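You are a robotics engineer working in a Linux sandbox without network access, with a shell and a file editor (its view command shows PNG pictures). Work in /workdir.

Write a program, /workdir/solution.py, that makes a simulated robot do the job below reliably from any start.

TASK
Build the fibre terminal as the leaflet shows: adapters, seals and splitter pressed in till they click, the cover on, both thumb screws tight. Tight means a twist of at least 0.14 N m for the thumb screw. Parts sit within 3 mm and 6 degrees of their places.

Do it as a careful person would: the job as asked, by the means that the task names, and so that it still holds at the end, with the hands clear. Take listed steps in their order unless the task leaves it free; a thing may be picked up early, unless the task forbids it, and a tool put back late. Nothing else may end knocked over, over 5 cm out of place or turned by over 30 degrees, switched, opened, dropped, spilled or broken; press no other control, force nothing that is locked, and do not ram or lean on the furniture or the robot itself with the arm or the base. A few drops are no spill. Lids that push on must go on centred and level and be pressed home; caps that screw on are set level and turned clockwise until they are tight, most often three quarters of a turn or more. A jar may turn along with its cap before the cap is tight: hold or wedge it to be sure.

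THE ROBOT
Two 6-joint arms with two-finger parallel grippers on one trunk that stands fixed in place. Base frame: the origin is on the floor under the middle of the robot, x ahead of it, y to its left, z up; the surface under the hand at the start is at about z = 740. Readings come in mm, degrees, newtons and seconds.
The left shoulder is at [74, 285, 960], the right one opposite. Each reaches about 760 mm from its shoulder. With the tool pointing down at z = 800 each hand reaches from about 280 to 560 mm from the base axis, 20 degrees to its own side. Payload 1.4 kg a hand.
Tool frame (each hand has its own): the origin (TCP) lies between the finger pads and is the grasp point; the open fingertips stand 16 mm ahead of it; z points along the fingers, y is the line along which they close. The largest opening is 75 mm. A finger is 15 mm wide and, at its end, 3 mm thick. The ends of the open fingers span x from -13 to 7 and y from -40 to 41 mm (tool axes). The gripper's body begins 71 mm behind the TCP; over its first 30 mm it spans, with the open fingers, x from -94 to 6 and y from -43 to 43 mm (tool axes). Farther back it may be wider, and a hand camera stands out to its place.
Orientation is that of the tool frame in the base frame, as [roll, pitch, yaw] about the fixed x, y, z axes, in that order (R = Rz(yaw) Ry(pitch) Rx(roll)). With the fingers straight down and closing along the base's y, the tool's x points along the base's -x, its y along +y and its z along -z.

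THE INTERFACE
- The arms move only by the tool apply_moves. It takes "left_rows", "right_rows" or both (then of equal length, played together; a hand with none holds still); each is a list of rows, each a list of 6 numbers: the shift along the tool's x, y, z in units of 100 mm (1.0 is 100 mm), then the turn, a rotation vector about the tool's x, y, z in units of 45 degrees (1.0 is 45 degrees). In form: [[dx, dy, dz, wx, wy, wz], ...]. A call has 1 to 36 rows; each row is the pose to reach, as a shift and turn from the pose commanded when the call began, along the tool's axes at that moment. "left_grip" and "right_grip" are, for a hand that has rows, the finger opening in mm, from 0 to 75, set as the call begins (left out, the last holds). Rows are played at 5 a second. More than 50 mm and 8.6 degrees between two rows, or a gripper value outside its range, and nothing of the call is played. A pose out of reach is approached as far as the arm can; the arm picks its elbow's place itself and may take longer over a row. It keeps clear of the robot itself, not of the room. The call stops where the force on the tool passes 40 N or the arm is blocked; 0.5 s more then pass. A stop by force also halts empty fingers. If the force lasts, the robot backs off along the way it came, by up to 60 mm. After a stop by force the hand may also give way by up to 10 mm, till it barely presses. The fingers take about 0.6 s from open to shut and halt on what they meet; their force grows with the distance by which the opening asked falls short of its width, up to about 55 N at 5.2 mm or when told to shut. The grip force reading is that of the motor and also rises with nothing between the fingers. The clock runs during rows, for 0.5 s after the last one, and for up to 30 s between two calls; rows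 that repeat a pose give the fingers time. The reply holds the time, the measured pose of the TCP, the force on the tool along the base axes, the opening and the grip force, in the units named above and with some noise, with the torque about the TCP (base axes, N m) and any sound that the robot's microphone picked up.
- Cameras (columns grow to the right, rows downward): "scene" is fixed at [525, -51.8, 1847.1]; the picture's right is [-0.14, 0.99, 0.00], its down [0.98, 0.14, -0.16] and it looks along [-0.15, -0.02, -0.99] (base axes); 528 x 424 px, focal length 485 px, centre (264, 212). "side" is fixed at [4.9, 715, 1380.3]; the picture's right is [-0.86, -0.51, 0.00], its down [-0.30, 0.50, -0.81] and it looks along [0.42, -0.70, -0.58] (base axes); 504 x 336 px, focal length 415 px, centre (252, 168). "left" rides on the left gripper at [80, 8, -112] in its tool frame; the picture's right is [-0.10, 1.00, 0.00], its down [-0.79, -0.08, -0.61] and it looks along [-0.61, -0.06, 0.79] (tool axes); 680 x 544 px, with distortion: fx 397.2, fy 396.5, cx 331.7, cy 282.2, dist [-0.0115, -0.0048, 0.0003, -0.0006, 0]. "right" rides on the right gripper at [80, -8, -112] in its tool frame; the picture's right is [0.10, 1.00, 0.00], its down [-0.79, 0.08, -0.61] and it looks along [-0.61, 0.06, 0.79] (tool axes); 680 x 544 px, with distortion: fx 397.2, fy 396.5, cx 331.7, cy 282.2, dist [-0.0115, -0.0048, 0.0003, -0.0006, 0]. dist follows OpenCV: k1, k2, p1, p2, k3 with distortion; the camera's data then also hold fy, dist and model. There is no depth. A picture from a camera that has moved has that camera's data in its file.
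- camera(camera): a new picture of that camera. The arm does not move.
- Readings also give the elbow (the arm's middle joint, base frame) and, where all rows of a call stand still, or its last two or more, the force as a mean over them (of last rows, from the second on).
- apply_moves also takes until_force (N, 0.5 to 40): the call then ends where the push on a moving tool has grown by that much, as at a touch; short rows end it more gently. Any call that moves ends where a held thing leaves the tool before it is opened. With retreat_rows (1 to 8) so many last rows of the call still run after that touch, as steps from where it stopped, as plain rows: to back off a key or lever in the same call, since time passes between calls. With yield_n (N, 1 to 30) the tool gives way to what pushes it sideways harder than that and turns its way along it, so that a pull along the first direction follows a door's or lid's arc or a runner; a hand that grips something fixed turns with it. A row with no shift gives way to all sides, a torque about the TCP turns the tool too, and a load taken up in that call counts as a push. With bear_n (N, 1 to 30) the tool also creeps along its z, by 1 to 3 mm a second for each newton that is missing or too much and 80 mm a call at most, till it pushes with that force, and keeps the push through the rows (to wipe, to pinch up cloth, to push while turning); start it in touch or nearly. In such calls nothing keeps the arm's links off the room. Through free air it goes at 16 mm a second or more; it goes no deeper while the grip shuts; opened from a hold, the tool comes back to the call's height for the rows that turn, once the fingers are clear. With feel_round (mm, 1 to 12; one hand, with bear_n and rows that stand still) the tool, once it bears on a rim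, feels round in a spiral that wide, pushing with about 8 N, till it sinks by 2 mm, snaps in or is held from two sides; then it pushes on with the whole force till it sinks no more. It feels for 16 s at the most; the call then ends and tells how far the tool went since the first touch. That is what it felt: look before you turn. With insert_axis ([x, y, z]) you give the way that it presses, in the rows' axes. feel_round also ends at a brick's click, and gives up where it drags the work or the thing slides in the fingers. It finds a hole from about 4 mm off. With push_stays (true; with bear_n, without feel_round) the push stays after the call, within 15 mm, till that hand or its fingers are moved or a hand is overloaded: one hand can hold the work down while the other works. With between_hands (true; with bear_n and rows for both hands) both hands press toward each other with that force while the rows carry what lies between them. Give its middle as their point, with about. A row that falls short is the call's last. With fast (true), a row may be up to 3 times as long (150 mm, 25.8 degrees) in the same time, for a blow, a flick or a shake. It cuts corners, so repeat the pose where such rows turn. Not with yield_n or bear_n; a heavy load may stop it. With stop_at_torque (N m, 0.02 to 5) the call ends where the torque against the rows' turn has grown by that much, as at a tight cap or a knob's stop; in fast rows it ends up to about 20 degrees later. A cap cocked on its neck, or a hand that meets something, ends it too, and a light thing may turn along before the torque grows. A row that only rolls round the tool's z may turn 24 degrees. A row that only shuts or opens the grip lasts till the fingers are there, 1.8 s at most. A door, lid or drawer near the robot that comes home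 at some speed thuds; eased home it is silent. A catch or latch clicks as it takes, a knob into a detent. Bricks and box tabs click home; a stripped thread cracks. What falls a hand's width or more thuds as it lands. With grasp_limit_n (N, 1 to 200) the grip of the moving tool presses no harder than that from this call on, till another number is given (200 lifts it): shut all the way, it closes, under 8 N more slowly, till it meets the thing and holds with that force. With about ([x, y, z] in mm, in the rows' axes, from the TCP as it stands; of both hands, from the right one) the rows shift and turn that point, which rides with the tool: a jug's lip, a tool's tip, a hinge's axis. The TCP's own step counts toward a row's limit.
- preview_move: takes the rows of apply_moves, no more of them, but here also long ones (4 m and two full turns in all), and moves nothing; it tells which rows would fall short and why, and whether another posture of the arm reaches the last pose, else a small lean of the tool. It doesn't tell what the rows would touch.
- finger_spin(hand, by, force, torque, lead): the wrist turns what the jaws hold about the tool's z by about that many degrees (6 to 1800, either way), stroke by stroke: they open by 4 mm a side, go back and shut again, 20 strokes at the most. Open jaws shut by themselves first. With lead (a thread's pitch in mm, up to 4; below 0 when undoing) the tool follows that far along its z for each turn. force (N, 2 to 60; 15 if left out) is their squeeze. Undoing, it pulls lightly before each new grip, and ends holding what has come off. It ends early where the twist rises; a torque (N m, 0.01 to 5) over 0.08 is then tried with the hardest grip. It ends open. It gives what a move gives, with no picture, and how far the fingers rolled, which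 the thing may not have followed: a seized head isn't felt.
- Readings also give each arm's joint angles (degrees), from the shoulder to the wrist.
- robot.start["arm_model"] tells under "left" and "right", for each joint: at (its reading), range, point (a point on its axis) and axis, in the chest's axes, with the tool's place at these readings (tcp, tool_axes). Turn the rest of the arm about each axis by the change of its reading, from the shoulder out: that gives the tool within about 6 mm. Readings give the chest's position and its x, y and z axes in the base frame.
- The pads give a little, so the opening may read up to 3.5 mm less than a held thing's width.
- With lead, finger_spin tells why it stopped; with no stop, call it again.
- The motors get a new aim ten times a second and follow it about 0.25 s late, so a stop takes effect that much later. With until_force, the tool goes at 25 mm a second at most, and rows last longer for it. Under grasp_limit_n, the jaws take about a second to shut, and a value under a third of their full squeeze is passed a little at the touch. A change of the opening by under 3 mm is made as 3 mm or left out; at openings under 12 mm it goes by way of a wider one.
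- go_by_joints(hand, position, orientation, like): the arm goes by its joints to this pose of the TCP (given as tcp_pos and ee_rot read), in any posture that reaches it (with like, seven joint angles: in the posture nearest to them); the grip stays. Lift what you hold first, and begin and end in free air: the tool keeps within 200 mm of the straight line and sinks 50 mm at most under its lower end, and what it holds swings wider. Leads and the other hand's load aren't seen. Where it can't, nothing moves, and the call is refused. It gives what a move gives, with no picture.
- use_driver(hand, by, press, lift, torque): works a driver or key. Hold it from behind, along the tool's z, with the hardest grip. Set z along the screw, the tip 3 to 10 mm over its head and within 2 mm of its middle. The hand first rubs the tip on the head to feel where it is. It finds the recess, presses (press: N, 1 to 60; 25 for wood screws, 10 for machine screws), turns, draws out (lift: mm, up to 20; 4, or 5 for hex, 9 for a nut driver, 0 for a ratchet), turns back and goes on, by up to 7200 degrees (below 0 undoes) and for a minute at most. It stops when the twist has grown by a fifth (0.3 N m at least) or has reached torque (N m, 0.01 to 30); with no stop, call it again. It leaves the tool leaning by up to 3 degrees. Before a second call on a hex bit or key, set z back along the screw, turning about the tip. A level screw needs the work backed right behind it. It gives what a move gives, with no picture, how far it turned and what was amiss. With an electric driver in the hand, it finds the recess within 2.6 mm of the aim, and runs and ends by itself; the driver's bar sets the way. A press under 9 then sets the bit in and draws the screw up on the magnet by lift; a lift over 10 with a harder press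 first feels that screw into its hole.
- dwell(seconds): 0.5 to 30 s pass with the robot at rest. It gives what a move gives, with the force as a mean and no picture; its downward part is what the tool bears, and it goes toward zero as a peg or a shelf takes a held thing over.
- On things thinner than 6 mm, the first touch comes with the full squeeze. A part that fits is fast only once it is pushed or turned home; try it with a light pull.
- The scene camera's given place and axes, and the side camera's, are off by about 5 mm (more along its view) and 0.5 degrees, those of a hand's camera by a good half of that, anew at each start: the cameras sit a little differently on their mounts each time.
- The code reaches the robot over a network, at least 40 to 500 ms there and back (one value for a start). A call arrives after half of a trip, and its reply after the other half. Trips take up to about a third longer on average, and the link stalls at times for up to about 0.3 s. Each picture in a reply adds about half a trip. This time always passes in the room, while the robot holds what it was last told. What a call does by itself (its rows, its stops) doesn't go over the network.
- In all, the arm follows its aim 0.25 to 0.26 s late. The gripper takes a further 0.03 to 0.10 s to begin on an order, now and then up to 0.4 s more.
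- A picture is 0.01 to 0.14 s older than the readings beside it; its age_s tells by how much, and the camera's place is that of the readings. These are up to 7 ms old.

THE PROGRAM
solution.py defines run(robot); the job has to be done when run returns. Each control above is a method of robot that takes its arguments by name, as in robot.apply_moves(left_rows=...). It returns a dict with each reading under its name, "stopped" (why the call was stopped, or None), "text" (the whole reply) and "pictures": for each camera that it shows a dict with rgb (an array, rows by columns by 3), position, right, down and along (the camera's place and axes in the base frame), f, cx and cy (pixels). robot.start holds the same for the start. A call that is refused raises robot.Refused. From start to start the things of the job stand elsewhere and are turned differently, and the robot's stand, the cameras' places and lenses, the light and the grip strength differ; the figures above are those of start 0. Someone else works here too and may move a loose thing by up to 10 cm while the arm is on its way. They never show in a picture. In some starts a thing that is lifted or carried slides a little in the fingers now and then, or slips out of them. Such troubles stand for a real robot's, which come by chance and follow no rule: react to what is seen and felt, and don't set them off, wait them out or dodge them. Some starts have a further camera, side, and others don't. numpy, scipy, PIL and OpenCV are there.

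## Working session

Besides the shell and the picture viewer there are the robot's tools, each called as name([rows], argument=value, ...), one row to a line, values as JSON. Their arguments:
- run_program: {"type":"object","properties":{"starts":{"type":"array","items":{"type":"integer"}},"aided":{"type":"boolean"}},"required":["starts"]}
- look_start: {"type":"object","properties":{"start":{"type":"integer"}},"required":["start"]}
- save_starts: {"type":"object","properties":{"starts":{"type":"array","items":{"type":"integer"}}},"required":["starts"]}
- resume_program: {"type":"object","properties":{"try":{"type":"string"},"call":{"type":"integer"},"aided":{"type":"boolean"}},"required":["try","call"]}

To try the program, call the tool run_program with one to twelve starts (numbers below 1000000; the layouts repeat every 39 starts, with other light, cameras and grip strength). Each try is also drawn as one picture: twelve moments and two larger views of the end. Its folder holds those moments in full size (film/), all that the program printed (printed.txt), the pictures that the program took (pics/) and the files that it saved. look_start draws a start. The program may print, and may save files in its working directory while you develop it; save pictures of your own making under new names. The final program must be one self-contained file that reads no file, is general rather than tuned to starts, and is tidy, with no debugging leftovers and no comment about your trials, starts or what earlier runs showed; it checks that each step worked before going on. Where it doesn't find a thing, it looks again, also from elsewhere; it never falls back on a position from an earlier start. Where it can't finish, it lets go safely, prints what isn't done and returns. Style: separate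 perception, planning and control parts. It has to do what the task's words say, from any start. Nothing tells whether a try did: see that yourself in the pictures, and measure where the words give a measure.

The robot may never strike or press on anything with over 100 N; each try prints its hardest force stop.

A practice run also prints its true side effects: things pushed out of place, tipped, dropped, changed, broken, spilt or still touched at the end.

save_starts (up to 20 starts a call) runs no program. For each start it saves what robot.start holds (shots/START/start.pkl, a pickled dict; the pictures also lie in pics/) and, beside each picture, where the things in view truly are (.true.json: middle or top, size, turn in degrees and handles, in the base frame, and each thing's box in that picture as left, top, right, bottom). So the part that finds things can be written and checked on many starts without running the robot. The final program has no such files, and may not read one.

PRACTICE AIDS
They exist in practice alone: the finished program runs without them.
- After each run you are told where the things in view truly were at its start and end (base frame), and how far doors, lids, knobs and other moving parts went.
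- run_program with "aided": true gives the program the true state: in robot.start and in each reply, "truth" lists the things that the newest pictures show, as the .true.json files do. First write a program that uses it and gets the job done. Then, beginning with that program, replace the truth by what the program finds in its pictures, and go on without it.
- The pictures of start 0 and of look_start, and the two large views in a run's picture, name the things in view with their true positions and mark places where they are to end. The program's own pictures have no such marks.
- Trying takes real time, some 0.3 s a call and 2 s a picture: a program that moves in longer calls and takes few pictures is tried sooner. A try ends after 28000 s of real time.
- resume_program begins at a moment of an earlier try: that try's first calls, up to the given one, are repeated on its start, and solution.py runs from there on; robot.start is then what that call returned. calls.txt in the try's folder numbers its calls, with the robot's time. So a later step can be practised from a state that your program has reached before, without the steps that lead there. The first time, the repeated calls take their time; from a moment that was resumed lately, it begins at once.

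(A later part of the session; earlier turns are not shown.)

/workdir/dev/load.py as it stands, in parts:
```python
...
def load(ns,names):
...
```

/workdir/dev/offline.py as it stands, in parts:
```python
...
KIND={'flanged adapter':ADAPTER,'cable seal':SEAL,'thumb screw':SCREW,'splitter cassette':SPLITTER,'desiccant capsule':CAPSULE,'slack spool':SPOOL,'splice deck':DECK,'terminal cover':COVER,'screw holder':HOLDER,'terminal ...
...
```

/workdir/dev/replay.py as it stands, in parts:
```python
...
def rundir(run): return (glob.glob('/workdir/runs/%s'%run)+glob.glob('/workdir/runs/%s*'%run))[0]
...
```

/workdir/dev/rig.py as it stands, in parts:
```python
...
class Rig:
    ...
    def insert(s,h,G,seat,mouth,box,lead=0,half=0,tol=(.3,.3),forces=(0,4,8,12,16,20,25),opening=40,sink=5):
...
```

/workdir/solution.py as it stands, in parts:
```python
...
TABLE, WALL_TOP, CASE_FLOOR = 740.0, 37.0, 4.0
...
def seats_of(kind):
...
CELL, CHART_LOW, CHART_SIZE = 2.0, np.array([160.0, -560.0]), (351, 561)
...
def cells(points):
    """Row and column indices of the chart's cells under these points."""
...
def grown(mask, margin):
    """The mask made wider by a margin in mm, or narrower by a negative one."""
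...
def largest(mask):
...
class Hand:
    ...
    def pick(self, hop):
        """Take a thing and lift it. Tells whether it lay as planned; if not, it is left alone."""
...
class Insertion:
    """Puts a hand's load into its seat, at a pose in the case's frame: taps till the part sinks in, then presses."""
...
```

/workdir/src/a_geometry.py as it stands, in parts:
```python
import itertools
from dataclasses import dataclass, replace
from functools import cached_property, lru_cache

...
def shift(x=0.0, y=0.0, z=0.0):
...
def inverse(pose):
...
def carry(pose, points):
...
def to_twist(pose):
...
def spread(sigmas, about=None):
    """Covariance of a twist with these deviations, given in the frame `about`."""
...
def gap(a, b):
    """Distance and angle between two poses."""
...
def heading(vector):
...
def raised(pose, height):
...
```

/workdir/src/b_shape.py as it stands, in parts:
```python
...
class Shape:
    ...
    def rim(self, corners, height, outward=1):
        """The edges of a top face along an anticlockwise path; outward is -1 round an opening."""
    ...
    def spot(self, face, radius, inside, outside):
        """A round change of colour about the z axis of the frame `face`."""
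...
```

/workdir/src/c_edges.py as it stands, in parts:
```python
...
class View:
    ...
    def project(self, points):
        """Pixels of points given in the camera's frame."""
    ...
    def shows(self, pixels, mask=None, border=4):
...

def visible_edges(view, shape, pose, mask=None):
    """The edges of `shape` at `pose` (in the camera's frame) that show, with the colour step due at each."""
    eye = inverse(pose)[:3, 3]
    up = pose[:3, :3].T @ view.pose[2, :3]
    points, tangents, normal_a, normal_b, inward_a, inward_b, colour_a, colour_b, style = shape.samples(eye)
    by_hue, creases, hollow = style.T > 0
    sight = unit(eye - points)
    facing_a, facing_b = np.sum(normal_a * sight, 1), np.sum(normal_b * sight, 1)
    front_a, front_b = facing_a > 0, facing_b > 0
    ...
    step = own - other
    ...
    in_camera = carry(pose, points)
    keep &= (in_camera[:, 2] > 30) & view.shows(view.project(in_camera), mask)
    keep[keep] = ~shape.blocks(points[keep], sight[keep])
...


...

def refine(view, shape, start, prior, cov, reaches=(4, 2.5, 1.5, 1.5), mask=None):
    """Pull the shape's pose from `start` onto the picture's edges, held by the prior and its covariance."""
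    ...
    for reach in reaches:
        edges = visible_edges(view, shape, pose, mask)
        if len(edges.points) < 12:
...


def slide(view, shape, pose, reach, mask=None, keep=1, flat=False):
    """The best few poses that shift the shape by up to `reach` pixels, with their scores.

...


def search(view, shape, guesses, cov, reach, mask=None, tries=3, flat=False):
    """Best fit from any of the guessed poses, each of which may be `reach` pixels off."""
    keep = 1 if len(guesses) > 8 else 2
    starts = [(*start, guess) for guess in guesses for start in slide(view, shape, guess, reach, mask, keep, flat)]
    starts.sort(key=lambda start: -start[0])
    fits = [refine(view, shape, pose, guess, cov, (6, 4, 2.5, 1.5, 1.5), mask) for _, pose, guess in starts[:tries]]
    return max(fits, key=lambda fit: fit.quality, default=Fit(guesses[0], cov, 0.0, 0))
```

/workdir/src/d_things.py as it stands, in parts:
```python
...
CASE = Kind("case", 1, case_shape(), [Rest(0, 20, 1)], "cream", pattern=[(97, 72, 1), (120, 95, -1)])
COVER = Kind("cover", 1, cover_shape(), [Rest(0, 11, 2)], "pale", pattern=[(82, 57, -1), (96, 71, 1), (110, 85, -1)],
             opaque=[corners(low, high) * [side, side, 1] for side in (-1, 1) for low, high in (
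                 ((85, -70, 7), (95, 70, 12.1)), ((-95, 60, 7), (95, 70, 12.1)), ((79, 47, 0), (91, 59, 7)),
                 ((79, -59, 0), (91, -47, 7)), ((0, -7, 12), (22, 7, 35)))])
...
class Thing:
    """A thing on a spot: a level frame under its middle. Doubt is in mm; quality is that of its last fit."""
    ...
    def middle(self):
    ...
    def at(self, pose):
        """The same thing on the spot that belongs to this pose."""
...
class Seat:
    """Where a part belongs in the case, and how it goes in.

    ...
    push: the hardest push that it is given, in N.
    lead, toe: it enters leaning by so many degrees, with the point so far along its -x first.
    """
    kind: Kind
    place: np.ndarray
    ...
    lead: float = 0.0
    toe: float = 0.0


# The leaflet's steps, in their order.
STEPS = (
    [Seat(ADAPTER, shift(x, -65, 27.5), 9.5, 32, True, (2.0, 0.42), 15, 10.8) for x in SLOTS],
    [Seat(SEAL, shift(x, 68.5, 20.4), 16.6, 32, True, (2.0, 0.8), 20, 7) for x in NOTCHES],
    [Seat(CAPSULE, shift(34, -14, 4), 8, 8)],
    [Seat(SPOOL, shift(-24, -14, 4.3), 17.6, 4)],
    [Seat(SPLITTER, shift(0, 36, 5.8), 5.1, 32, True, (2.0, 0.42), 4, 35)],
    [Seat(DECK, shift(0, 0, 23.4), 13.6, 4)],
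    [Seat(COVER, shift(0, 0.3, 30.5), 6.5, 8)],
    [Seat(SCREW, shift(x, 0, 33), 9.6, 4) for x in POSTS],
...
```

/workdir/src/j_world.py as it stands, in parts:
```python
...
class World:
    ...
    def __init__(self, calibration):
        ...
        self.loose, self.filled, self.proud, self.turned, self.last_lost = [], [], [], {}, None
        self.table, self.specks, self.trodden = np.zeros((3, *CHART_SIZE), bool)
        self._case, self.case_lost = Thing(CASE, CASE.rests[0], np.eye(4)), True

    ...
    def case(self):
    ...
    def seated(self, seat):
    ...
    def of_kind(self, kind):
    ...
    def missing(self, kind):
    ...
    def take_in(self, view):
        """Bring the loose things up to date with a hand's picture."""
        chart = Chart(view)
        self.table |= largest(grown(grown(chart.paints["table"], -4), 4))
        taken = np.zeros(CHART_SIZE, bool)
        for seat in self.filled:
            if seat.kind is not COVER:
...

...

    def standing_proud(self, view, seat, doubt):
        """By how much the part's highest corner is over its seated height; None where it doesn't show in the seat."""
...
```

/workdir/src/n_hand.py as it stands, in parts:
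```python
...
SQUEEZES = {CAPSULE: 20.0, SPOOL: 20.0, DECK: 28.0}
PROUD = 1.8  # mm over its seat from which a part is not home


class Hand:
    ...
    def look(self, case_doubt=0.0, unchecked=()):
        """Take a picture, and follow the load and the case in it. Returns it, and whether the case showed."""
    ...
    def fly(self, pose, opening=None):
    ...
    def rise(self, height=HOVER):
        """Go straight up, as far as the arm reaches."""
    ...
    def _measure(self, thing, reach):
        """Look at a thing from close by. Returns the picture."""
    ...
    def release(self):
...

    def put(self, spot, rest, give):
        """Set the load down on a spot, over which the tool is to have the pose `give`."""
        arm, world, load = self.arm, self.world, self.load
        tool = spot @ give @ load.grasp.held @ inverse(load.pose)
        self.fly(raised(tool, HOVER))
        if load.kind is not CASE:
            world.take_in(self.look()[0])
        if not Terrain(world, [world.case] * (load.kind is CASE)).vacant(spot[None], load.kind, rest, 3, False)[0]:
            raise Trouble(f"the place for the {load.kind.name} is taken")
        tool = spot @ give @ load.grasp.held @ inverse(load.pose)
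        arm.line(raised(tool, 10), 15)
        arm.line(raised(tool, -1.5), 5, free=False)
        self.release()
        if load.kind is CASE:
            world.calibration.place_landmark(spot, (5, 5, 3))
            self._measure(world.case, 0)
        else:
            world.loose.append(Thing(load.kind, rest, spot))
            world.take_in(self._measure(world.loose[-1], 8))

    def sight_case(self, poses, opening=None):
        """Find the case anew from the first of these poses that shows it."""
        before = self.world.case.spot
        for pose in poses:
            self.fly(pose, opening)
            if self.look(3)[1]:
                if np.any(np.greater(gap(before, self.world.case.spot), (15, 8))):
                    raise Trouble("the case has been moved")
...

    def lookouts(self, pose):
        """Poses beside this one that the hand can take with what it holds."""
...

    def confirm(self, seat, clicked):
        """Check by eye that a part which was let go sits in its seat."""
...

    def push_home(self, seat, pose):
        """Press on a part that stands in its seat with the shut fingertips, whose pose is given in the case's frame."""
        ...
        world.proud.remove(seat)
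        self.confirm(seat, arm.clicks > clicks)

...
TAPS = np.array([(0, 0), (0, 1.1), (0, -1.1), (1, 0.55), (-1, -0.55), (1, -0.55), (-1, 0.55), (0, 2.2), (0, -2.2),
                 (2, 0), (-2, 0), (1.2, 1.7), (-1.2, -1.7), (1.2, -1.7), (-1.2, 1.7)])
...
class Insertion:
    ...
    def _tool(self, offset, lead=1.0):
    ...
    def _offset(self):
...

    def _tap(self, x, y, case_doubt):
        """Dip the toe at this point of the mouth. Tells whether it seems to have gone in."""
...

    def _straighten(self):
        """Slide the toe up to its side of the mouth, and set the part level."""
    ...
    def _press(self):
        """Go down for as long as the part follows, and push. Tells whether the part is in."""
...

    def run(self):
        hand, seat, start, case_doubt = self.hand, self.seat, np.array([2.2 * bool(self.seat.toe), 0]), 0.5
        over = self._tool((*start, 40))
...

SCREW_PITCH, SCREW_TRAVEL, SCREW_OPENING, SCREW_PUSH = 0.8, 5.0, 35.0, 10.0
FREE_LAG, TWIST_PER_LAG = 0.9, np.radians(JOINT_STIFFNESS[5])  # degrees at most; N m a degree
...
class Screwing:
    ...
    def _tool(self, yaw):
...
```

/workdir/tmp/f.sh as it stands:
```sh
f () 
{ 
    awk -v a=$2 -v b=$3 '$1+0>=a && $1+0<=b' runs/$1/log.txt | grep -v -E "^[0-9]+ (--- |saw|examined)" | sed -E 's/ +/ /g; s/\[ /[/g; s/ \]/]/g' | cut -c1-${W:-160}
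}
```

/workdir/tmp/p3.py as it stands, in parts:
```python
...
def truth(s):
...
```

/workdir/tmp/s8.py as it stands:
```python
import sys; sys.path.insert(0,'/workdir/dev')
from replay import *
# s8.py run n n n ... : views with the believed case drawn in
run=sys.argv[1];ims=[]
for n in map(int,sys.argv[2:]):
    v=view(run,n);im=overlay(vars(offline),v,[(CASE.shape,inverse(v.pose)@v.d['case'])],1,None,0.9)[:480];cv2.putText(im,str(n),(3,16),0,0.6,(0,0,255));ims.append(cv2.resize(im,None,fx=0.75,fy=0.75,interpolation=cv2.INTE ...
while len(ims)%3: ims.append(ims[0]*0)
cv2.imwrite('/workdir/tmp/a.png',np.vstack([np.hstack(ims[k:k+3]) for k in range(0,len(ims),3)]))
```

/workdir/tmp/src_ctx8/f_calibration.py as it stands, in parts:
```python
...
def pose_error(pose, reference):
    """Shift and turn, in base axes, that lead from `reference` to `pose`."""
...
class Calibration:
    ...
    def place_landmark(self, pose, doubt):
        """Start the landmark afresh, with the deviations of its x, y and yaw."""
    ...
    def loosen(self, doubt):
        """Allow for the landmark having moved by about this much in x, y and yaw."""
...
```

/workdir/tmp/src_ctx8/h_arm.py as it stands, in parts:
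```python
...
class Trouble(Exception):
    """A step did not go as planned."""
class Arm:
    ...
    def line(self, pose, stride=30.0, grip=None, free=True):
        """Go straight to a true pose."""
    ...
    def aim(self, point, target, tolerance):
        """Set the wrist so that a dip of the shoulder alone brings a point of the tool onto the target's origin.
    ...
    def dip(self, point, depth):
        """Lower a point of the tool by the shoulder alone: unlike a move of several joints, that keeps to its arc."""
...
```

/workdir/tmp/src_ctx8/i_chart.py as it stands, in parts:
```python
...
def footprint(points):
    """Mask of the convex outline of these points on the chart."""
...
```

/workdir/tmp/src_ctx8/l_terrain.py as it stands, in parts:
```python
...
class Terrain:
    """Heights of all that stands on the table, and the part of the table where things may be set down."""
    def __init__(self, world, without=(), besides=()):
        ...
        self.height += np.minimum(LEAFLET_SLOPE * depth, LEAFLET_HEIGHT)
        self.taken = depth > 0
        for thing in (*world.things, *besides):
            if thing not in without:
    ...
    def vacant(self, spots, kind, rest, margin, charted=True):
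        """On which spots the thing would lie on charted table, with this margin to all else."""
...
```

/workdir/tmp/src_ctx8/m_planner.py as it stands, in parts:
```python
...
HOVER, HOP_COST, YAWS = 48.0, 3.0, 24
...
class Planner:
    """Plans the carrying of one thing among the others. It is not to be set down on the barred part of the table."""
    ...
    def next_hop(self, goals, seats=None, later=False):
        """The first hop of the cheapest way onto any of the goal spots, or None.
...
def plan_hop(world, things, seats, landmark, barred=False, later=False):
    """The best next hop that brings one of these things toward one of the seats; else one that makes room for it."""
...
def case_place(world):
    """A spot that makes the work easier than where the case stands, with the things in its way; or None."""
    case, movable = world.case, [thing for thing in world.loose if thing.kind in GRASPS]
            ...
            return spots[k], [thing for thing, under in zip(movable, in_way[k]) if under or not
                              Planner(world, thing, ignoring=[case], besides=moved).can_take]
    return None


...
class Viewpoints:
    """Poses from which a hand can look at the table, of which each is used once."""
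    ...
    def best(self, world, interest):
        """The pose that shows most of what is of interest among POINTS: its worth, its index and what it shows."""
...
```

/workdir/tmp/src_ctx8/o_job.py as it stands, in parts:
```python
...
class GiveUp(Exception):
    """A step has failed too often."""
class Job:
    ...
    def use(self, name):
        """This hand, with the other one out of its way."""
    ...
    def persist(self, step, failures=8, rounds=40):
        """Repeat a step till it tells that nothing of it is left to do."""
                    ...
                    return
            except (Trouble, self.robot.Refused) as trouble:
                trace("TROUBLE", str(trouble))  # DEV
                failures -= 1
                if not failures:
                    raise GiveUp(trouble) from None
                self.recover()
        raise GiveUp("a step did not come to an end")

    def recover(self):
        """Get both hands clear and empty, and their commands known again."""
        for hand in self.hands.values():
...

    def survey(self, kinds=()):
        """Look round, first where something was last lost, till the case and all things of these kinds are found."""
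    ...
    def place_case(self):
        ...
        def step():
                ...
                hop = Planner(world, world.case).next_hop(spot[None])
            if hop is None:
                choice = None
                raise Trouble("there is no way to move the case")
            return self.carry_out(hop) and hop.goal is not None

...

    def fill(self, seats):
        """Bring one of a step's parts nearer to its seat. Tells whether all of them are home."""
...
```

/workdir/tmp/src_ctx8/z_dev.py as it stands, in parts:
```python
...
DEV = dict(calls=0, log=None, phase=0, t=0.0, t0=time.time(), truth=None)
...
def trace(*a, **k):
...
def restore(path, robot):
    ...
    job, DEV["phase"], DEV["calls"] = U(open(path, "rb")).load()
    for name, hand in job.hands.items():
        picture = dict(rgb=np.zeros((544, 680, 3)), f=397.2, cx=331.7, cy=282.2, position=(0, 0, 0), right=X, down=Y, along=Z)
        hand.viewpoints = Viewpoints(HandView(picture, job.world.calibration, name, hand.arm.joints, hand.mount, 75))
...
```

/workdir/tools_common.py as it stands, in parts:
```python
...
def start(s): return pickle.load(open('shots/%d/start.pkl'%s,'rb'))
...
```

```bash
cd /workdir && grep -h "in seat" runs/033_start*/log.txt | sed -E 's/ +/ /g; s/\[ /[/g' | awk '{k=$4; t=$NF; sub("top=","",t); q=$5; sub("q=","",q); a[k]=a[k]" "t"/"q} END {for (k in a) print k, a[k]}'; . tmp/f.sh; W=190 f 033_start5 118 146; python - <<'E'
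import sys; sys.path.insert(0,'/workdir/dev')
from replay import *
print([ (t['name'],t['centre'],t.get('yaw')) for t in truth(5) if t['name'] in KIND])
E
ls runs/033_start5/ckpt | tr '\n' ' '; python tmp/s8.py 033_start5 $(ls runs/033_start5/views | sed 's/.pkl//' | sort -n | awk '$1>125 && $1<152' | head -6)
```

```text
capsule  -0.48/0.64 -0.12/0.7 0.34/0.69 0.47/0.65 -0.66/0.7
splitter  0.93/0.86 0.06/0.91 -0.04/0.91 0.95/0.92 0.7/0.91
spool  0.23/0.9 0.35/0.9 0.03/0.96 0.32/0.98 0.06/0.97
deck  1.36/0.9 0.06/0.86 0.53/0.92 0.22/0.84 0.38/0.92
adapter  0.47/0.84 0.59/0.84 0.21/0.84 0.51/0.82 0.96/0.84 1.19/0.84 1.04/0.84 0.72/0.85 0.74/0.85 0.84/0.85 0.85/0.85 5.04/0.89 0.71/0.69 1.0/0.83 0.92/0.85 0.53/0.83 1.23/0.86 0.45/0.86 0.49/0.86 0.71/0.86 0.36/0.86
seal  -0.4/0.9 0.44/0.93 -0.07/0.89 0.46/0.91 0.53/0.9 0.33/0.93 0.35/0.86 0.31/0.94 0.69/0.92 0.38/0.94
screw  -3.86/0.95 -2.34/0.94 -3.09/0.92 -3.38/0.94
cover  0.78/0.87 5.96/0.81 0.41/0.89
122 HOP case left cost=0.68 at=[602.37 89.56 760.] rolls=[0 0] tilt=0.0 askew=False goal=0 to=[460. -100.]
126 case v126 quality=0.79 n=516 doubt=1.54 off=[-0.89 0.52 0.21 -0. -0.05 0.05]
131 case v131 quality=0.73 n=451 doubt=0.8 off=[0.44 -0.7 0.68 -0.08 -0.06 -0.05]
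134 gripped case width=2.8 due=3 off=[-0.15 0.04 0.6 0.22 -0.02 0.12]
136 held case v136 q=0.7 off=[0.38 -0.06 0.31 -0.11 0.27 0.12] seen=[0.41 -0.06 0.26 -0.09 0.29 0.13]
140 TROUBLE the left arm stopped short: out of reach
143 HOP case left cost=0.69 at=[602.09 89.67 760.] rolls=[0 0] tilt=0.0 askew=False goal=0 to=[460. -100.]
145 TROUBLE the case is not where it was
[('terminal case', [602.0, 91.0, 758.0], -4.0), ('slack spool', [738.0, -209.0, 749.0], -132.0), ('desiccant capsule', [436.0, -270.0, 749.0], -142.0), ('splice deck', [459.0, 331.0, 746.0], -83.0), ('terminal cover', [633.0, 295.0, 757.0], -36.0), ('flanged adapter', [416.0, 165.0, 745.0], 17.0), ('flanged adapter', [491.0, -233.0, 745.0], -141.0), ('flanged adapter', [492.0, -303.0, 745.0], 25.0), ('flanged adapter', [496.0, -353.0, 745.0], -155.0), ('cable seal', [491.0, -178.0, 746.0], -123.0), ('cable seal', [383.0, 98.0, 746.0], 8.0), ('splitter cassette', [428.0, -70.0, 748.0], -67.0), ('thumb screw', [496.0, -38.0, 750.0], 81.0), ('thumb screw', [509.0, -112.0, 750.0], 140.0), ('screw holder', [430.0, 60.0, 749.0], -90.0)]
101.pkl 122.pkl 143.pkl 148.pkl 17.pkl 219.pkl 275.pkl 3.pkl 33.pkl 43.pkl 62.pkl 83.pkl 
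```

View /workdir/tmp/a.png

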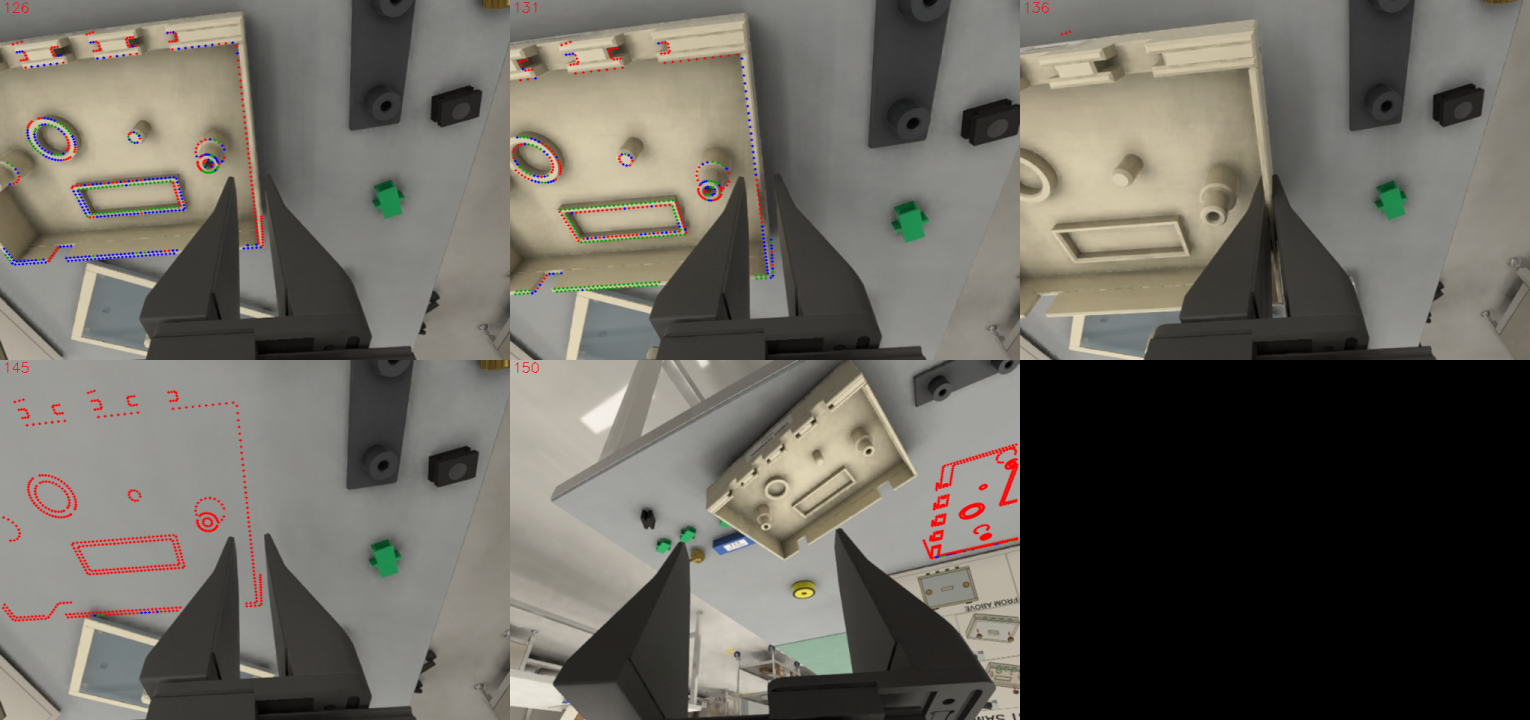

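```bash
cd /workdir && cat > dev/ck.py <<'E'
import sys; sys.path.insert(0,'/workdir/dev')
from replay import *
ALL=list(itertools.chain(*STEPS))
def ckpt(run,n):
    class U(pickle.Unpickler):
        def persistent_load(self,name):
            if name.startswith('seat'): return ALL[int(name[4:])]
            if name in ('robot','viewpoints'): return None
            return getattr(offline,name,None) or type(name,(),{})
    return U(open(rundir(run)+'/ckpt/%d.pkl'%n,'rb')).load()[0]
def show(job):
    w=job.world;print('case',w.case.spot[:2,3],round(heading(w.case.spot[:3,0])),'lost',w.case_lost)
    for t in w.loose: print(' ',t.kind.name,t.rest.roll,t.middle.round(),round(heading(t.spot[:3,0])),'d%.1f'%t.doubt)
def truth_at(run,n):
    d=pickle.load(open(rundir(run)+'/views/%d.pkl'%n,'rb'))
    for t in d['truth']:
        if t['name'] in KIND: print('  T',KIND[t['name']].name,t['centre'],t['yaw'],t['tilt'])
E
python - <<'E'
import sys; sys.path.insert(0,'/workdir/dev')
from ck import *
show(ckpt('033_start5',122));truth_at('033_start5',150)
j=ckpt('033_start5',143);a=j.hands['left'].arm;print(a.read,a.command,a.reply.keys())
E
grep -E "HOP|case places" runs/033_start5/log.txt | cut -c1-170|head -8; sed -n '135,144p' runs/033_start5/calls.txt; ls runs/033_start5
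```

```text
case [602.37  89.56] -4 lost False
  adapter 0 [ 495. -308.  747.] 25 d2.7
  adapter 0 [ 499. -359.  746.] 25 d2.7
  holder 0 [430.  60. 744.] 90 d2.5
  seal 90 [383.  97. 747.] 8 d5.0
  adapter 0 [417. 164. 745.] 17 d3.5
  deck 0 [459. 329. 750.] 97 d3.8
  adapter 0 [ 492. -237.  745.] 39 d2.5
  spool 0 [ 741. -209.  750.] 0 d4.8
  cover 0 [633. 294. 753.] 144 d4.1
  splitter 0 [ 539. -250.  750.] -90 d2.5
  screw 90 [371.  39. 752.] -165 d2.3
  seal 0 [ 438. -332.  749.] 150 d2.6
  screw 90 [ 539. -321.  753.] -165 d2.4
  T case [462.0, -106.0, 770.0] -75.0 7
  T spool [738.0, -209.0, 749.0] -132.0 0
  T capsule [446.0, -177.0, 749.0] -143.0 0
  T deck [459.0, 331.0, 746.0] -83.0 0
  T cover [633.0, 295.0, 757.0] -36.0 0
  T adapter [416.0, 165.0, 745.0] 17.0 0
  T adapter [491.0, -233.0, 745.0] -141.0 0
  T adapter [492.0, -303.0, 745.0] 25.0 0
  T adapter [496.0, -353.0, 745.0] -155.0 0
  T seal [436.0, -326.0, 748.0] 150.0 0
  T seal [383.0, 98.0, 746.0] 8.0 90
  T splitter [537.0, -246.0, 748.0] 90.0 0
  T screw [540.0, -327.0, 750.0] -165.0 90
  T screw [374.0, 31.0, 750.0] -165.0 90
  T holder [430.0, 60.0, 749.0] -90.0 0
[35.24 59.88 48.14 68.5  87.44 49.7 ] [35.19 59.87 48.11 68.54 87.44 49.66] dict_keys(['stopped', 'time_s', 'left_tcp_pos', 'left_ee_rot', 'left_force', 'left_ft_torque', 'left_grip_width', 'left_grasp_force', 'left_joint angles', 'left_elbow', 'right_tcp_pos', 'right_ee_rot', 'right_force', 'right_ft_torque', 'right_grip_width', 'right_grasp_force', 'right_joint angles', 'right_elbow', 'chest position', 'chest axes'])
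43 case places n=796 present=inf best=30.45
43 HOP splitter right cost=3.21 at=[428.76 -71.76 748.34] rolls=[0 0] tilt=0.0 askew=False goal=None to=[ 540. -250.]
62 HOP screw right cost=3.37 at=[ 516.14 -106.65  749.99] rolls=[90 90] tilt=12.0 askew=False goal=None to=[370.  40.]
83 HOP seal right cost=4.65 at=[ 492.79 -180.38  746.37] rolls=[90  0] tilt=40.0 askew=False goal=None to=[ 440. -330.]
101 HOP screw right cost=4.0 at=[505.6  -40.57 750.79] rolls=[90 90] tilt=12.0 askew=False goal=None to=[ 540. -320.]
122 HOP case left cost=0.68 at=[602.37  89.56 760.  ] rolls=[0 0] tilt=0.0 askew=False goal=0 to=[ 460. -100.]
143 HOP case left cost=0.69 at=[602.09  89.67 760.  ] rolls=[0 0] tilt=0.0 askew=False goal=0 to=[ 460. -100.]
214 HOP case right cost=0.16 at=[ 462.   -110.36  760.  ] rolls=[0 0] tilt=12.0 askew=False goal=0 to=[ 460. -100.]
135 209.0 s apply_moves
136 209.2 s camera
137 211.9 s apply_moves
138 213.4 s apply_moves
139 215.0 s apply_moves
140 216.9 s apply_moves
141 218.5 s apply_moves
142 220.5 s apply_moves
143 221.3 s go_by_joints
144 224.2 s apply_moves
calls.txt
ckpt
film
film.png
log.txt
pics
printed.txt
solution.py
views
```

```bash
cd /workdir && python - <<'E'
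import re
p='src/c_edges.py';s=open(p).read()
s=s.replace("def visible_edges(view, shape, pose, mask=None):","def visible_edges(view, shape, pose):").replace("view.shows(view.project(in_camera), mask)","view.shows(view.project(in_camera))")
s=s.replace("reaches=(4, 2.5, 1.5, 1.5), mask=None):","reaches):").replace("visible_edges(view, shape, pose, mask)","visible_edges(view, shape, pose)")
s=s.replace("reach, mask=None, keep=1, flat=False):","reach, keep=1, flat=False):").replace("cov, reach, mask=None, tries=3, flat=False):","cov, reach, tries=3, flat=False):")
s=s.replace("slide(view, shape, guess, reach, mask, keep, flat)","slide(view, shape, guess, reach, keep, flat)").replace("(6, 4, 2.5, 1.5, 1.5), mask) for","(6, 4, 2.5, 1.5, 1.5)) for")
open(p,'w').write(s)

p='src/d_things.py';s=open(p).read()
s=s.replace('''    lead, toe: it enters leaning by so many degrees, with the point so far along its -x first.
''','''    lead, toe: it enters leaning by so many degrees, with the point so far along its -x first.
    aside: it enters so far along y, where it has more room, and is centred once it is in.
''').replace('''    toe: float = 0.0
''','''    toe: float = 0.0
    aside: float = 0.0
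''')
s=s.replace("32, True, (2.0, 0.42), 15, 10.8)","32, True, (1.0, 0.42), 15, 10.8)").replace("32, True, (2.0, 0.8), 20, 7)","32, True, (0.8, 0.8), 20, 7)").replace("32, True, (2.0, 0.42), 4, 35)","32, True, (1.0, 0.42), 4, 35)")
s=s.replace("[Seat(COVER, shift(0, 0.3, 30.5), 6.5, 8)]","[Seat(COVER, shift(0, 0, 30.5), 6.5, 8, play=(0.9, 1.5), aside=2.5)]")
open(p,'w').write(s)

p='src/j_world.py';s=open(p).read()
a=s.index("    def standing_proud(")
s=s[:a]+'''    def in_seat(self, view, seat, doubt):
        """The part as it shows in its seat, and by how much its highest corner is over the seated height; or None."""
        due, camera = self.seated(seat), inverse(view.pose)
        guesses = [camera @ raised(due.pose, height) for height in np.arange(0, seat.mouth + 3, 3)]
        fit = search(view, seat.kind.shape, guesses, spread((doubt, doubt, 3, 2, 2, 1 + doubt / 2)), 3 + 4 * doubt)
        moved = carry(view.pose @ fit.pose, seat.kind.points) - due.points
        trace("in seat", seat.kind.name, q=fit.quality, n=fit.count, off=to_twist(inverse(due.pose) @ view.pose @ fit.pose), top=moved[:, 2].max())  # DEV
        return (due.at(view.pose @ fit.pose), moved[:, 2].max()) if fit.quality > 0.45 else None
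'''
open(p,'w').write(s)

p='src/n_hand.py';s=open(p).read()
s=s.replace("PROUD = 1.8  # mm over its seat from which a part is not home\n","")
a=s.index("    def put(");b=s.index("    def sight_case(")
s=s[:a]+'''    def put(self, spot, rest, give):
        """Set the load down on a spot, over which the tool is to have the pose `give`."""
        arm, world, load = self.arm, self.world, self.load

        def tool():
            return spot @ give @ load.grasp.held @ inverse(load.pose)

        self.fly(raised(tool(), HOVER))
        view, _ = self.look()
        if load.kind is not CASE:
            world.take_in(view)
        if not has_room(world, load.kind, rest, spot):
            raise Trouble(f"the place for the {load.kind.name} is taken")
        arm.line(raised(tool(), 10), 15, free=False)
        arm.line(raised(tool(), -1.5), 5, free=False)
        trace("down", load.kind.name, off=pose_error(arm.pose, tool()))  # DEV
        if pose_error(arm.pose, tool())[2] > 6 or gap(arm.pose, tool())[1] > 3:
            world.unclear |= footprint(carry(arm.pose, load.points))
            raise Trouble(f"something lies where the {load.kind.name} is to go")
        if load.kind is CASE:
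            world.calibration.place_landmark(spot, (5, 5, 3))
        else:
            world.loose.append(Thing(load.kind, rest, spot, 6.0))
        self.release()
        world.take_in(self._measure(world.case if load.kind is CASE else world.loose[-1], 8))

'''+s[b:]
a=s.index("    def confirm(");b=s.index("    def push_home(")
s=s[:a]+'''    def confirm(self, seat, clicked, pushed=False):
        """Check by eye that a part which was let go sits in its seat. One that doesn't counts as loose again."""
        world = self.world
        for pose in (None, *self.lookouts(self.arm.pose)[:2]):
            if pose is not None:
                self.fly(pose)
            view, case_seen = self.look(3, unchecked=(seat,))
            found = world.in_seat(view, seat, 0.5 if case_seen and seat.clicks else 3)
            if found or clicked:
                break
        else:
            world.last_lost = world.seated(seat).middle[:2]
            raise Trouble(f"the {seat.kind.name} does not show in its seat")
        if seat.clicks and not clicked and not pushed:
            world.proud.append(seat)
        elif not clicked and found[1] > (1.8 if seat.clicks else 0.55 * seat.mouth):
            world.loose.append(found[0])
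            raise Trouble(f"the {seat.kind.name} does not go home")
        world.filled.append(seat)
        world.calibration.loosen((1, 1, 0.5))

'''+s[b:]
s=s.replace("self.confirm(seat, arm.clicks > clicks)","self.confirm(seat, arm.clicks > clicks, pushed=True)")
a=s.index("    def _tap(");b=s.index("    def _straighten(")
s=s[:a]+'''    def _approach(self, x, y):
        """Find the case from well above the mouth, and come down over this point of it."""
        self.hand.sight_case([self._tool((x, y, height)) for height in (40, 65)])
        self.hand.fly(self._tool((x, y, 40)))
        self.arm.line(self._tool((x, y, 14)), 12)

    def _tap(self, x, y, case_doubt):
        """Dip the toe at this point of the mouth. Tells whether it seems to have gone in."""
        self.arm.line(self._tool((x, y, 6)), 8)
        if not self.hand.look(case_doubt)[1]:
            self.hand.rise(30)
            self._approach(x, y)
            self.arm.line(self._tool((x, y, 6)), 8)
        self.arm.aim(self._toe, self._mouth @ shift(x, y), 0.35 * np.add(self.seat.play, (bool(self.seat.toe), 0)))
        before = self._offset  # DEV
        self.arm.dip(self._toe, self._offset[2] + self.sink)
        trace("tap", nudge=(x, y), before=before, after=self._offset)  # DEV
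        if -0.47 * self.sink < self._offset[2] < -0.25 * self.sink:
            self.arm.dip(self._toe, 2.5)
            trace("deeper", after=self._offset)  # DEV
            return self._offset[2] < -0.47 * self.sink - 0.6
        return self._offset[2] < -0.47 * self.sink and abs(self._offset[1] - y) < 2.5

    def _centre(self):
        """Bring a part that went in aside onto the middle of its seat."""
        self.arm.line(self._tool((self._offset[0], 0, 3 - self.seat.mouth)), 4, free=False)
        self.hand.look(1.0)
        self.arm.aim(self._toe, self.world.case.spot @ self.place, (0.6, 0.3))
        self.arm.dip(self._toe, self._offset[2] + self.seat.mouth)
        trace("centred", after=self._offset)  # DEV

'''+s[b:]
a=s.index("    def run(self):\n        hand, seat, start");b=s.index("SCREW_PITCH, SCREW_TRAVEL")
s=s[:a]+'''    def _level(self):
        """Tells whether a large part lies level, and so not with one end on the mouth's rim."""
        self.hand.look(1.0)
        heights = carry(self.arm.pose @ self.load.pose, self.seat.kind.points * [1, 1, 0])[:, 2]
        trace("level", spread=np.ptp(heights))  # DEV
        return np.ptp(heights) < 0.7 * self.seat.mouth

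    def run(self):
        hand, seat, case_doubt = self.hand, self.seat, 0.5
        taps = (2.2 * bool(seat.toe), seat.aside) + (TAPS[:, ::-1] if seat.aside else TAPS) * seat.play
        self._approach(*taps[0])
        for x, y in taps:
            sunk = self._tap(x, y, case_doubt)
            if sunk and seat.toe:
                self._straighten()
            if sunk and seat.aside:
                self._centre()
            if sunk and self._press() and (not seat.kind.pattern or self._level()):
                hand.release()
                return hand.confirm(seat, self._clicked)
            case_doubt = 2.0 if sunk else 0.5
            hand.rise(10 - min(self._offset[2], 0))
        raise Trouble(f"the {seat.kind.name} does not enter its seat")


'''+s[b:]
open(p,'w').write(s)
E
grep -n "PROUD\|standing_proud\|mask_of" src/*.py; sed -n '/^def plan_hop/,/^def screwing_pose/p' src/m_planner.py | head -3; cat tmp/t2.py; cat tmp/sum2.sh
```

```text
def plan_hop(world, things, seats, landmark, barred=False, later=False):
    """The best next hop that brings one of these things toward one of the seats; else one that makes room for it."""
    hops = [Planner(world, thing, barred).hop_into(landmark, seats, later) for thing in things]
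import sys; sys.path.insert(0,'/workdir/dev')
from offline import *
import offline
def desc(h): return '%s%s%d%s%s(%.1f)'%(h.hand[0].upper(),'x' if h.grasp.exact else '',round(np.degrees(np.arcsin(h.grasp.take[2,0]))*-1),'f' if h.grasp.start!=h.grasp.end else '','s' if h.grasp.askew else '',h.cost)
def do(w,h):
    t=h.thing
    if t.kind is CASE: w.calibration.place_landmark(h.spot,(1,1,1))
    else: t.rest,t.spot=h.grasp.end,h.spot
ims=[]
for s in map(int,sys.argv[1:]):
    t0=time.time();w=world_of(s,np.random.default_rng(s));out=[];im0=draw(w);n=0
    for spot,way in filter(None,[case_place(w)]):
        barred=grown(footprint(carry(spot,CASE.points)),10)
        for t in way:
            h=plan_hop(w,[t],seats_of(t.kind),spot,barred,True)
            if h is None: out.append('NOCLEAR '+t.kind.name);continue
            out.append('clr '+t.kind.name+desc(h));do(w,h);n+=1
        for k in range(4):
            h=Planner(w,w.case).next_hop(spot[None])
            if h is None: out.append('NOCASE');break
            out.append('case'+desc(h)+str(h.spot[:2,3]));do(w,h);n+=1
            if h.goal is not None: break
        break
    im1=draw(w);t1=time.time()
    for step in STEPS:
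        kind=step[0].kind;out.append('|'+kind.name[:4])
        for k in range(12):
            seats=[x for x in step if x not in w.filled]
            if not seats: break
            hs=list(filter(None,[plan_hop(w,w.of_kind(kind),seats,w.case.spot)]))
            if not hs: out.append('FAIL' if w.of_kind(kind) else 'none');break
            h=min(hs,key=lambda h:h.cost);out.append(desc(h));n+=1
            if h.goal is None: do(w,h)
            else: w.loose.remove(h.thing);w.filled.append(seats[h.goal])
        else: out.append('LOOP')
    print(s,'n',n,'t %.0f %.0f'%(t1-t0,time.time()-t1),' '.join(out),flush=True)
    cv2.putText(im0,str(s),(3,24),0,0.9,(0,0,255));ims+=[im0,im1]
cv2.imwrite('tmp/a%s.png'%sys.argv[1],montage(ims,6,0.55))
export OMP_NUM_THREADS=1 OPENBLAS_NUM_THREADS=1
(python tmp/t2.py $1 > tmp/o0.txt 2>&1 & python tmp/t2.py $2 > tmp/o1.txt 2>&1; wait); cat tmp/o0.txt tmp/o1.txt | python -c "
import sys,re
for l in sys.stdin:
    p=l.strip().split('|');print(p[0].strip()[:170],'|',' '.join(x for x in p[1:] if re.search('FAIL|LOOP|none',x) or any(float(c)>8.5 for c in re.findall(r'\(([\d.]+)\)',x))))"
```

```bash
cd /workdir && python - <<'E'
p='src/j_world.py';s=open(p).read()
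s=s.replace("self.table, self.specks, self.trodden = np.zeros((3, *CHART_SIZE), bool)","self.table, self.specks, self.trodden, self.unclear = np.zeros((4, *CHART_SIZE), bool)")
s=s.replace('''        self.table |= largest(grown(grown(chart.paints["table"], -4), 4))
        taken =''','''        self.table |= largest(grown(grown(chart.paints["table"], -4), 4))
        self.unclear &= ~grown(chart.shown, -20)
        taken =''')
open(p,'w').write(s)
p='src/l_terrain.py';s=open(p).read()
s=s.replace("self.taken = depth > 0\n","self.taken = (depth > 0) | world.unclear\n")
s+='''

def has_room(world, kind, rest, spot):
    """Whether a thing of this kind can be set down on the spot."""
    itself = [thing for thing in world.things if thing.kind is kind and kind.pattern]
    return Terrain(world, itself).vacant(spot[None], kind, rest, 3, charted=False)[0]
'''
open(p,'w').write(s)
p='src/o_job.py';s=open(p).read()
s=s.replace('''                failures -= 1
                if not failures:
                    raise GiveUp(trouble) from None
                self.recover()
''','''                self.recover()
                failures -= 1
                if not failures:
                    raise GiveUp(trouble) from None
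''')
s=s.replace('''                except (Trouble, self.robot.Refused) as trouble:
                    trace("TROUBLE in recovery", str(trouble))  # DEV
                    continue
''','''                except (Trouble, self.robot.Refused) as trouble:
                    trace("TROUBLE in recovery", str(trouble))  # DEV
                    print(f"The {hand.name} hand is not free yet: {trouble}.")
''')
a=s.index("    def survey(");b=s.index("    def fill(")
s=s[:a]+'''    def look_at(self, interest):
        """Look from where most of what is of interest among the viewpoints' points shows. Returns those that did."""
        offers = {name: hand.viewpoints.best(self.world, interest) for name, hand in self.hands.items()}
        name = max(offers, key=lambda name: offers[name][0] * (1 if self.hands[name].parked else 3))
        hand, (_, index, shown) = self.use(name), offers[name]
        hand.viewpoints.unused[index] = False
        hand.fly(hand.viewpoints.poses[index], 75)
        self.world.take_in(hand.look()[0])
        return shown

    def inspect(self, points):
        """Look over the table under and round these points."""
        unseen = grown(footprint(points), 25)[cells(Viewpoints.POINTS)]
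        enough = 0.1 * unseen.sum()
        for _ in range(3):
            if unseen.sum() > enough:
                unseen &= ~self.look_at(unseen.astype(float))

    def survey(self, kinds=()):
        """Look round, first where something was last lost, till the case and all things of these kinds are found."""
        world, points = self.world, Viewpoints.POINTS
        interest = (Terrain(world).height[cells(points)] < TABLE + 70).astype(float)
        if world.last_lost is not None:
            interest *= 1 + 30 * np.exp(-np.sum((points[:, :2] - world.last_lost) ** 2, 1) / 2 / 80 ** 2)
        for hand in self.hands.values():
            hand.viewpoints.unused[:] = True
        for _ in range(30):
            if not world.case_lost and all(world.missing(kind) <= 0 for kind in kinds):
                return True
            unknown = grown(world.specks & ~grown(Terrain(world).taken, 30), 14)[cells(points)]
            interest[self.look_at(interest * (1 + 30 * unknown))] *= 0.1
        return False

    def carry_out(self, hop, seats=None):
        """Make one hop. Tells whether the thing was moved. Where a large thing is to go can't be seen past it."""
        trace("HOP", hop.thing.kind.name, hop.hand, cost=hop.cost, at=hop.thing.middle, rolls=(hop.grasp.start.roll, hop.grasp.end.roll), tilt=-np.degrees(np.arcsin(hop.grasp.take[2, 0])), askew=hop.grasp.askew, goal=hop.goal, to=hop.spot[:2, 3])  # DEV
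        kind, seat = hop.thing.kind, seats[hop.goal] if seats and hop.goal is not None else None
        place = inverse(self.world.case.spot) @ hop.spot
        if kind.pattern and not seat:
            self.inspect(carry(hop.spot, kind.points))
            if hop.thing not in self.world.things or not has_room(self.world, kind, hop.grasp.end, hop.spot):
                trace("not as planned")  # DEV
                return False
        hand = self.use(hop.hand)
        if not hand.pick(hop):
            trace("not as planned")  # DEV
            return False
        if seat:
            Insertion(hand, seat, place).run()
        else:
            hand.put(hop.spot, hop.grasp.end, hop.grasp.give)
        return True

    def place_case(self):
        """Move the case to where both hands can work in it, after clearing that place."""
        world, spot, in_way = self.world, None, []

        def step():
            nonlocal spot, in_way
            in_way = [thing for thing in in_way if thing in world.loose]
            if spot is None or not (in_way or has_room(world, CASE, CASE.rests[0], spot)):
                spot, in_way = case_place(world)
            if spot is None:
                return True
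            if in_way:
                barred = grown(footprint(carry(spot, CASE.points)), 10)
                hop = plan_hop(world, in_way[:1], seats_of(in_way[0].kind), spot, barred, later=True)
            else:
                hop = Planner(world, world.case).next_hop(spot[None])
            if hop is None:
                spot = None
                raise Trouble("there is no way to move the case")
            return self.carry_out(hop) and hop.goal is not None

        with suppress(GiveUp):
            self.persist(step, failures=4)

'''+s[b:]
s=s.replace('''        if hop is None:
            raise Trouble(f"there is no way to bring the {kind.name} to its seat")
''','''        if hop is None:
            self.inspect(world.of_kind(kind)[0].points)
            raise Trouble(f"there is no way to bring the {kind.name} to its seat")
''')
open(p,'w').write(s)
p='src/a_geometry.py';s=open(p).read()
s=s.replace("import itertools\n","import itertools\nfrom contextlib import suppress\n")
open(p,'w').write(s)
p='src/m_planner.py';s=open(p).read()
s=s.replace('''"""A spot that makes the work easier than where the case stands, with the things in its way; or None."""''','''"""A spot that makes the work easier than where the case stands, or None; and the things in its way."""''')
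s=s.replace('''besides=moved).can_take]
    return None
''','''besides=moved).can_take]
    return None, []
''')
open(p,'w').write(s)
p='src/z_dev.py';s=open(p).read()
s=s.replace("    for name, hand in job.hands.items():\n        picture","    job.world.__dict__.setdefault('unclear', np.zeros(CHART_SIZE, bool))\n    for name, hand in job.hands.items():\n        picture")
open(p,'w').write(s)
s=open('tmp/t2.py').read().replace("for spot,way in filter(None,[case_place(w)]):","for spot,way in [c for c in [case_place(w)] if c[0] is not None]:");open('tmp/t2.py','w').write(s)
E
python build.py dev && python -m pyflakes solution.py 2>&1 | head; (bash tmp/sum2.sh "$(seq -s' ' 0 2 38)" "$(seq -s' ' 1 2 37)" > tmp/plan_all.txt 2>&1; sort -n tmp/plan_all.txt | cut -c1-230)
```

```text
dev 2756 lines
python3.13: No module named pyflakes
0 n 17 t 5 6 clr sealL40f(4.6) caseR12(1.5)[420.   0.] | 
1 n 15 t 4 12 caseL12(0.2)[460. -40.] | seal R40f(4.8) Lx12(1.7) FAIL 
2 n 20 t 4 10 clr spoolRx0(3.3) caseR45(2.9)[ 400. -320.] | 
3 n 22 t 4 12 clr screwR0(3.1) caseR12(0.3)[ 380. -100.] | seal R40f(3.1) Rx0(0.0) L35(9.4) L40f(3.4) Rx0(0.2) 
4 n 22 t 4 10 clr adapterRx0(3.1) clr adapterRx0(3.1) caseR12(0.2)[ 380. -320.] | 
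5 n 23 t 5 7 clr adapterRx0(3.0) clr sealR0(7.6) clr splitterRx0(3.1) clr screwR12(3.8) clr screwR12(3.4) caseL12(1.1)[ 460. -120.] | spoo R52(10.3) Rx0(1.2)  deck Lx12(10.6) Rx-24(5.2)  cove FAIL 
6 n 26 t 5 17 clr spoolRx0(3.1) clr adapterRx0(3.1) clr adapterRx0(3.1) clr splitterRx0(3.1) caseL24(1.1)[ 420. -200.] | seal R12(7.5) R40f(3.1) Rx0(0.0) R35(10.2) R40f(3.0) Rx0(0.0) 
7 n 17 t 4 8 caseL24(0.6)[460. -80.] | 
8 n 25 t 4 13 clr capsuleRx0(3.1) clr screwR0(3.1) caseR35(1.6)[ 460. -160.] | cove L35(11.2) R35(5.1) Rx0(0.0) 
9 n 19 t 4 8 clr spoolRx0(3.1) clr sealR35f(4.5) clr splitterRx0(3.0) caseR0(1.0)[ 480. -300.] | adap Rx0(0.0) Rx0(0.0) Rx12(0.5) FAIL 
10 n 21 t 5 9 clr splitterRx0(3.1) clr screwR0(3.1) caseR12(1.3)[ 440. -300.] | 
11 n 21 t 5 5 clr capsuleLx0(3.1) clr adapterRx0(3.1) clr sealL40f(3.4) clr screwR0(3.2) caseL12(0.2)[420. -60.] | 
12 n 17 t 3 9 | 
13 n 18 t 4 8 caseR24(0.6)[ 460. -100.] | spli R45(8.7) Rx0(1.2) 
14 n 18 t 3 9 | 
15 n 25 t 3 10 clr adapterRx0(3.1) clr adapterRx0(3.1) clr adapterR24(4.9) clr sealR0(7.3) caseR35(1.4)[ 480. -240.] | seal R35f(4.4) Rx0(0.0) R35(11.2) R40f(3.0) Rx0(0.0)  cove L35(8.9) Rx-24(2.6) 
16 n 20 t 5 12 clr capsuleLx0(3.1) clr adapterRx0(3.1) caseR24(1.2)[ 380. -120.] | 
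17 n 19 t 4 10 caseL12(0.2)[440. -20.] | seal R24(8.5) R40f(3.8) Lx12(0.5) L35(11.6) R40f(5.4) Rx12(2.4) 
18 n 17 t 2 9 | seal R-27f(3.7) Rx0(0.3) R24(9.5) R-37f(4.7) Lx12(1.3) 
19 n 19 t 4 10 clr adapterRx0(3.3) caseL0(1.0)[420. -60.] | 
20 n 19 t 6 9 clr screwR0(3.1) clr screwR0(3.1) caseR12(1.2)[ 340. -100.] | 
21 n 23 t 6 14 clr screwR0(3.1) caseR12(0.2)[ 460. -160.] | 
22 n 19 t 5 6 clr adapterLx0(3.1) clr screwR0(3.0) caseL12(0.6)[440. -20.] | seal L40f(3.7) Lx12(0.5) R0(9.4) R40f(5.4) Rx12(2.4) 
23 n 25 t 3 16 clr spoolRx0(3.0) clr adapterRx0(3.1) caseR24(1.8)[ 400. -260.] | 
24 n 23 t 5 11 clr spoolRx0(3.1) clr sealR40f(3.6) clr splitterR52(11.3) caseR24(0.6)[ 500. -220.] | seal Rx0(0.5) R0(10.1) R40f(5.5) Rx24(2.5) 
25 n 25 t 4 12 clr sealR40f(3.2) clr splitterRx0(3.3) clr screwR0(3.2) caseR35(2.4)[ 480. -320.] | cove L45(8.9) Rx-12(1.3) 
26 n 20 t 4 12 caseL0(1.9)[420. 100.] | 
27 n 24 t 5 15 clr capsuleRx0(3.1) clr adapterRx0(3.0) clr adapterRx0(3.1) caseR35(1.4)[ 500. -200.] | seal R-37f(4.4) Rx12(1.3) R0(10.1) L40f(6.1) Rx24(3.1)  spli R45(8.7) Rx0(1.2) 
28 n 22 t 5 7 clr adapterRx0(3.1) clr adapterRx0(3.1) clr splitterRx12(3.6) clr screwL12(3.3) caseL12(0.3)[ 420. -100.] | 
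29 n 24 t 3 14 clr adapterRx0(3.1) caseR0(1.0)[ 440. -160.] | seal R0(7.1) R40f(3.0) Rx0(0.0) R35(9.0) R40f(3.5) Rx12(0.4) 
30 n 22 t 5 12 clr splitterRx0(3.5) clr screwR0(3.1) caseL12(1.2)[380. -60.] | 
31 n 21 t 4 6 clr spoolRx0(3.1) clr adapterRx0(3.1) clr splitterRx0(3.2) caseR0(0.0)[ 480. -160.] | 
32 n 22 t 6 11 clr spoolRx0(3.0) clr capsuleRx0(3.1) clr sealR35f(3.2) caseR24(1.2)[ 400. -320.] | 
33 n 19 t 4 9 caseR12(1.2)[420. -20.] | seal R40f(3.0) Rx0(0.0) R-24(10.8) R40f(4.9) Rx24(1.9) 
34 n 20 t 4 10 caseR12(0.2)[ 460. -120.] | 
35 n 23 t 3 9 clr sealR40f(3.1) clr splitterRx0(3.2) caseR35(1.6)[ 440. -180.] | cove L35(12.3) R45(7.5) Rx-12(1.3) 
36 n 22 t 6 7 clr capsuleRx0(3.1) clr adapterRx0(3.1) clr sealR-32f(3.3) clr screwR0(3.1) caseL12(0.2)[ 360. -100.] | seal Rx0(0.0) L35(9.2) L40f(3.1) Rx0(0.0) 
37 n 18 t 4 9 caseL12(0.2)[440. -20.] | 
38 n 24 t 6 16 clr adapterRx0(3.1) clr screwR0(3.0) caseR0(1.0)[ 380. -120.] | 
```

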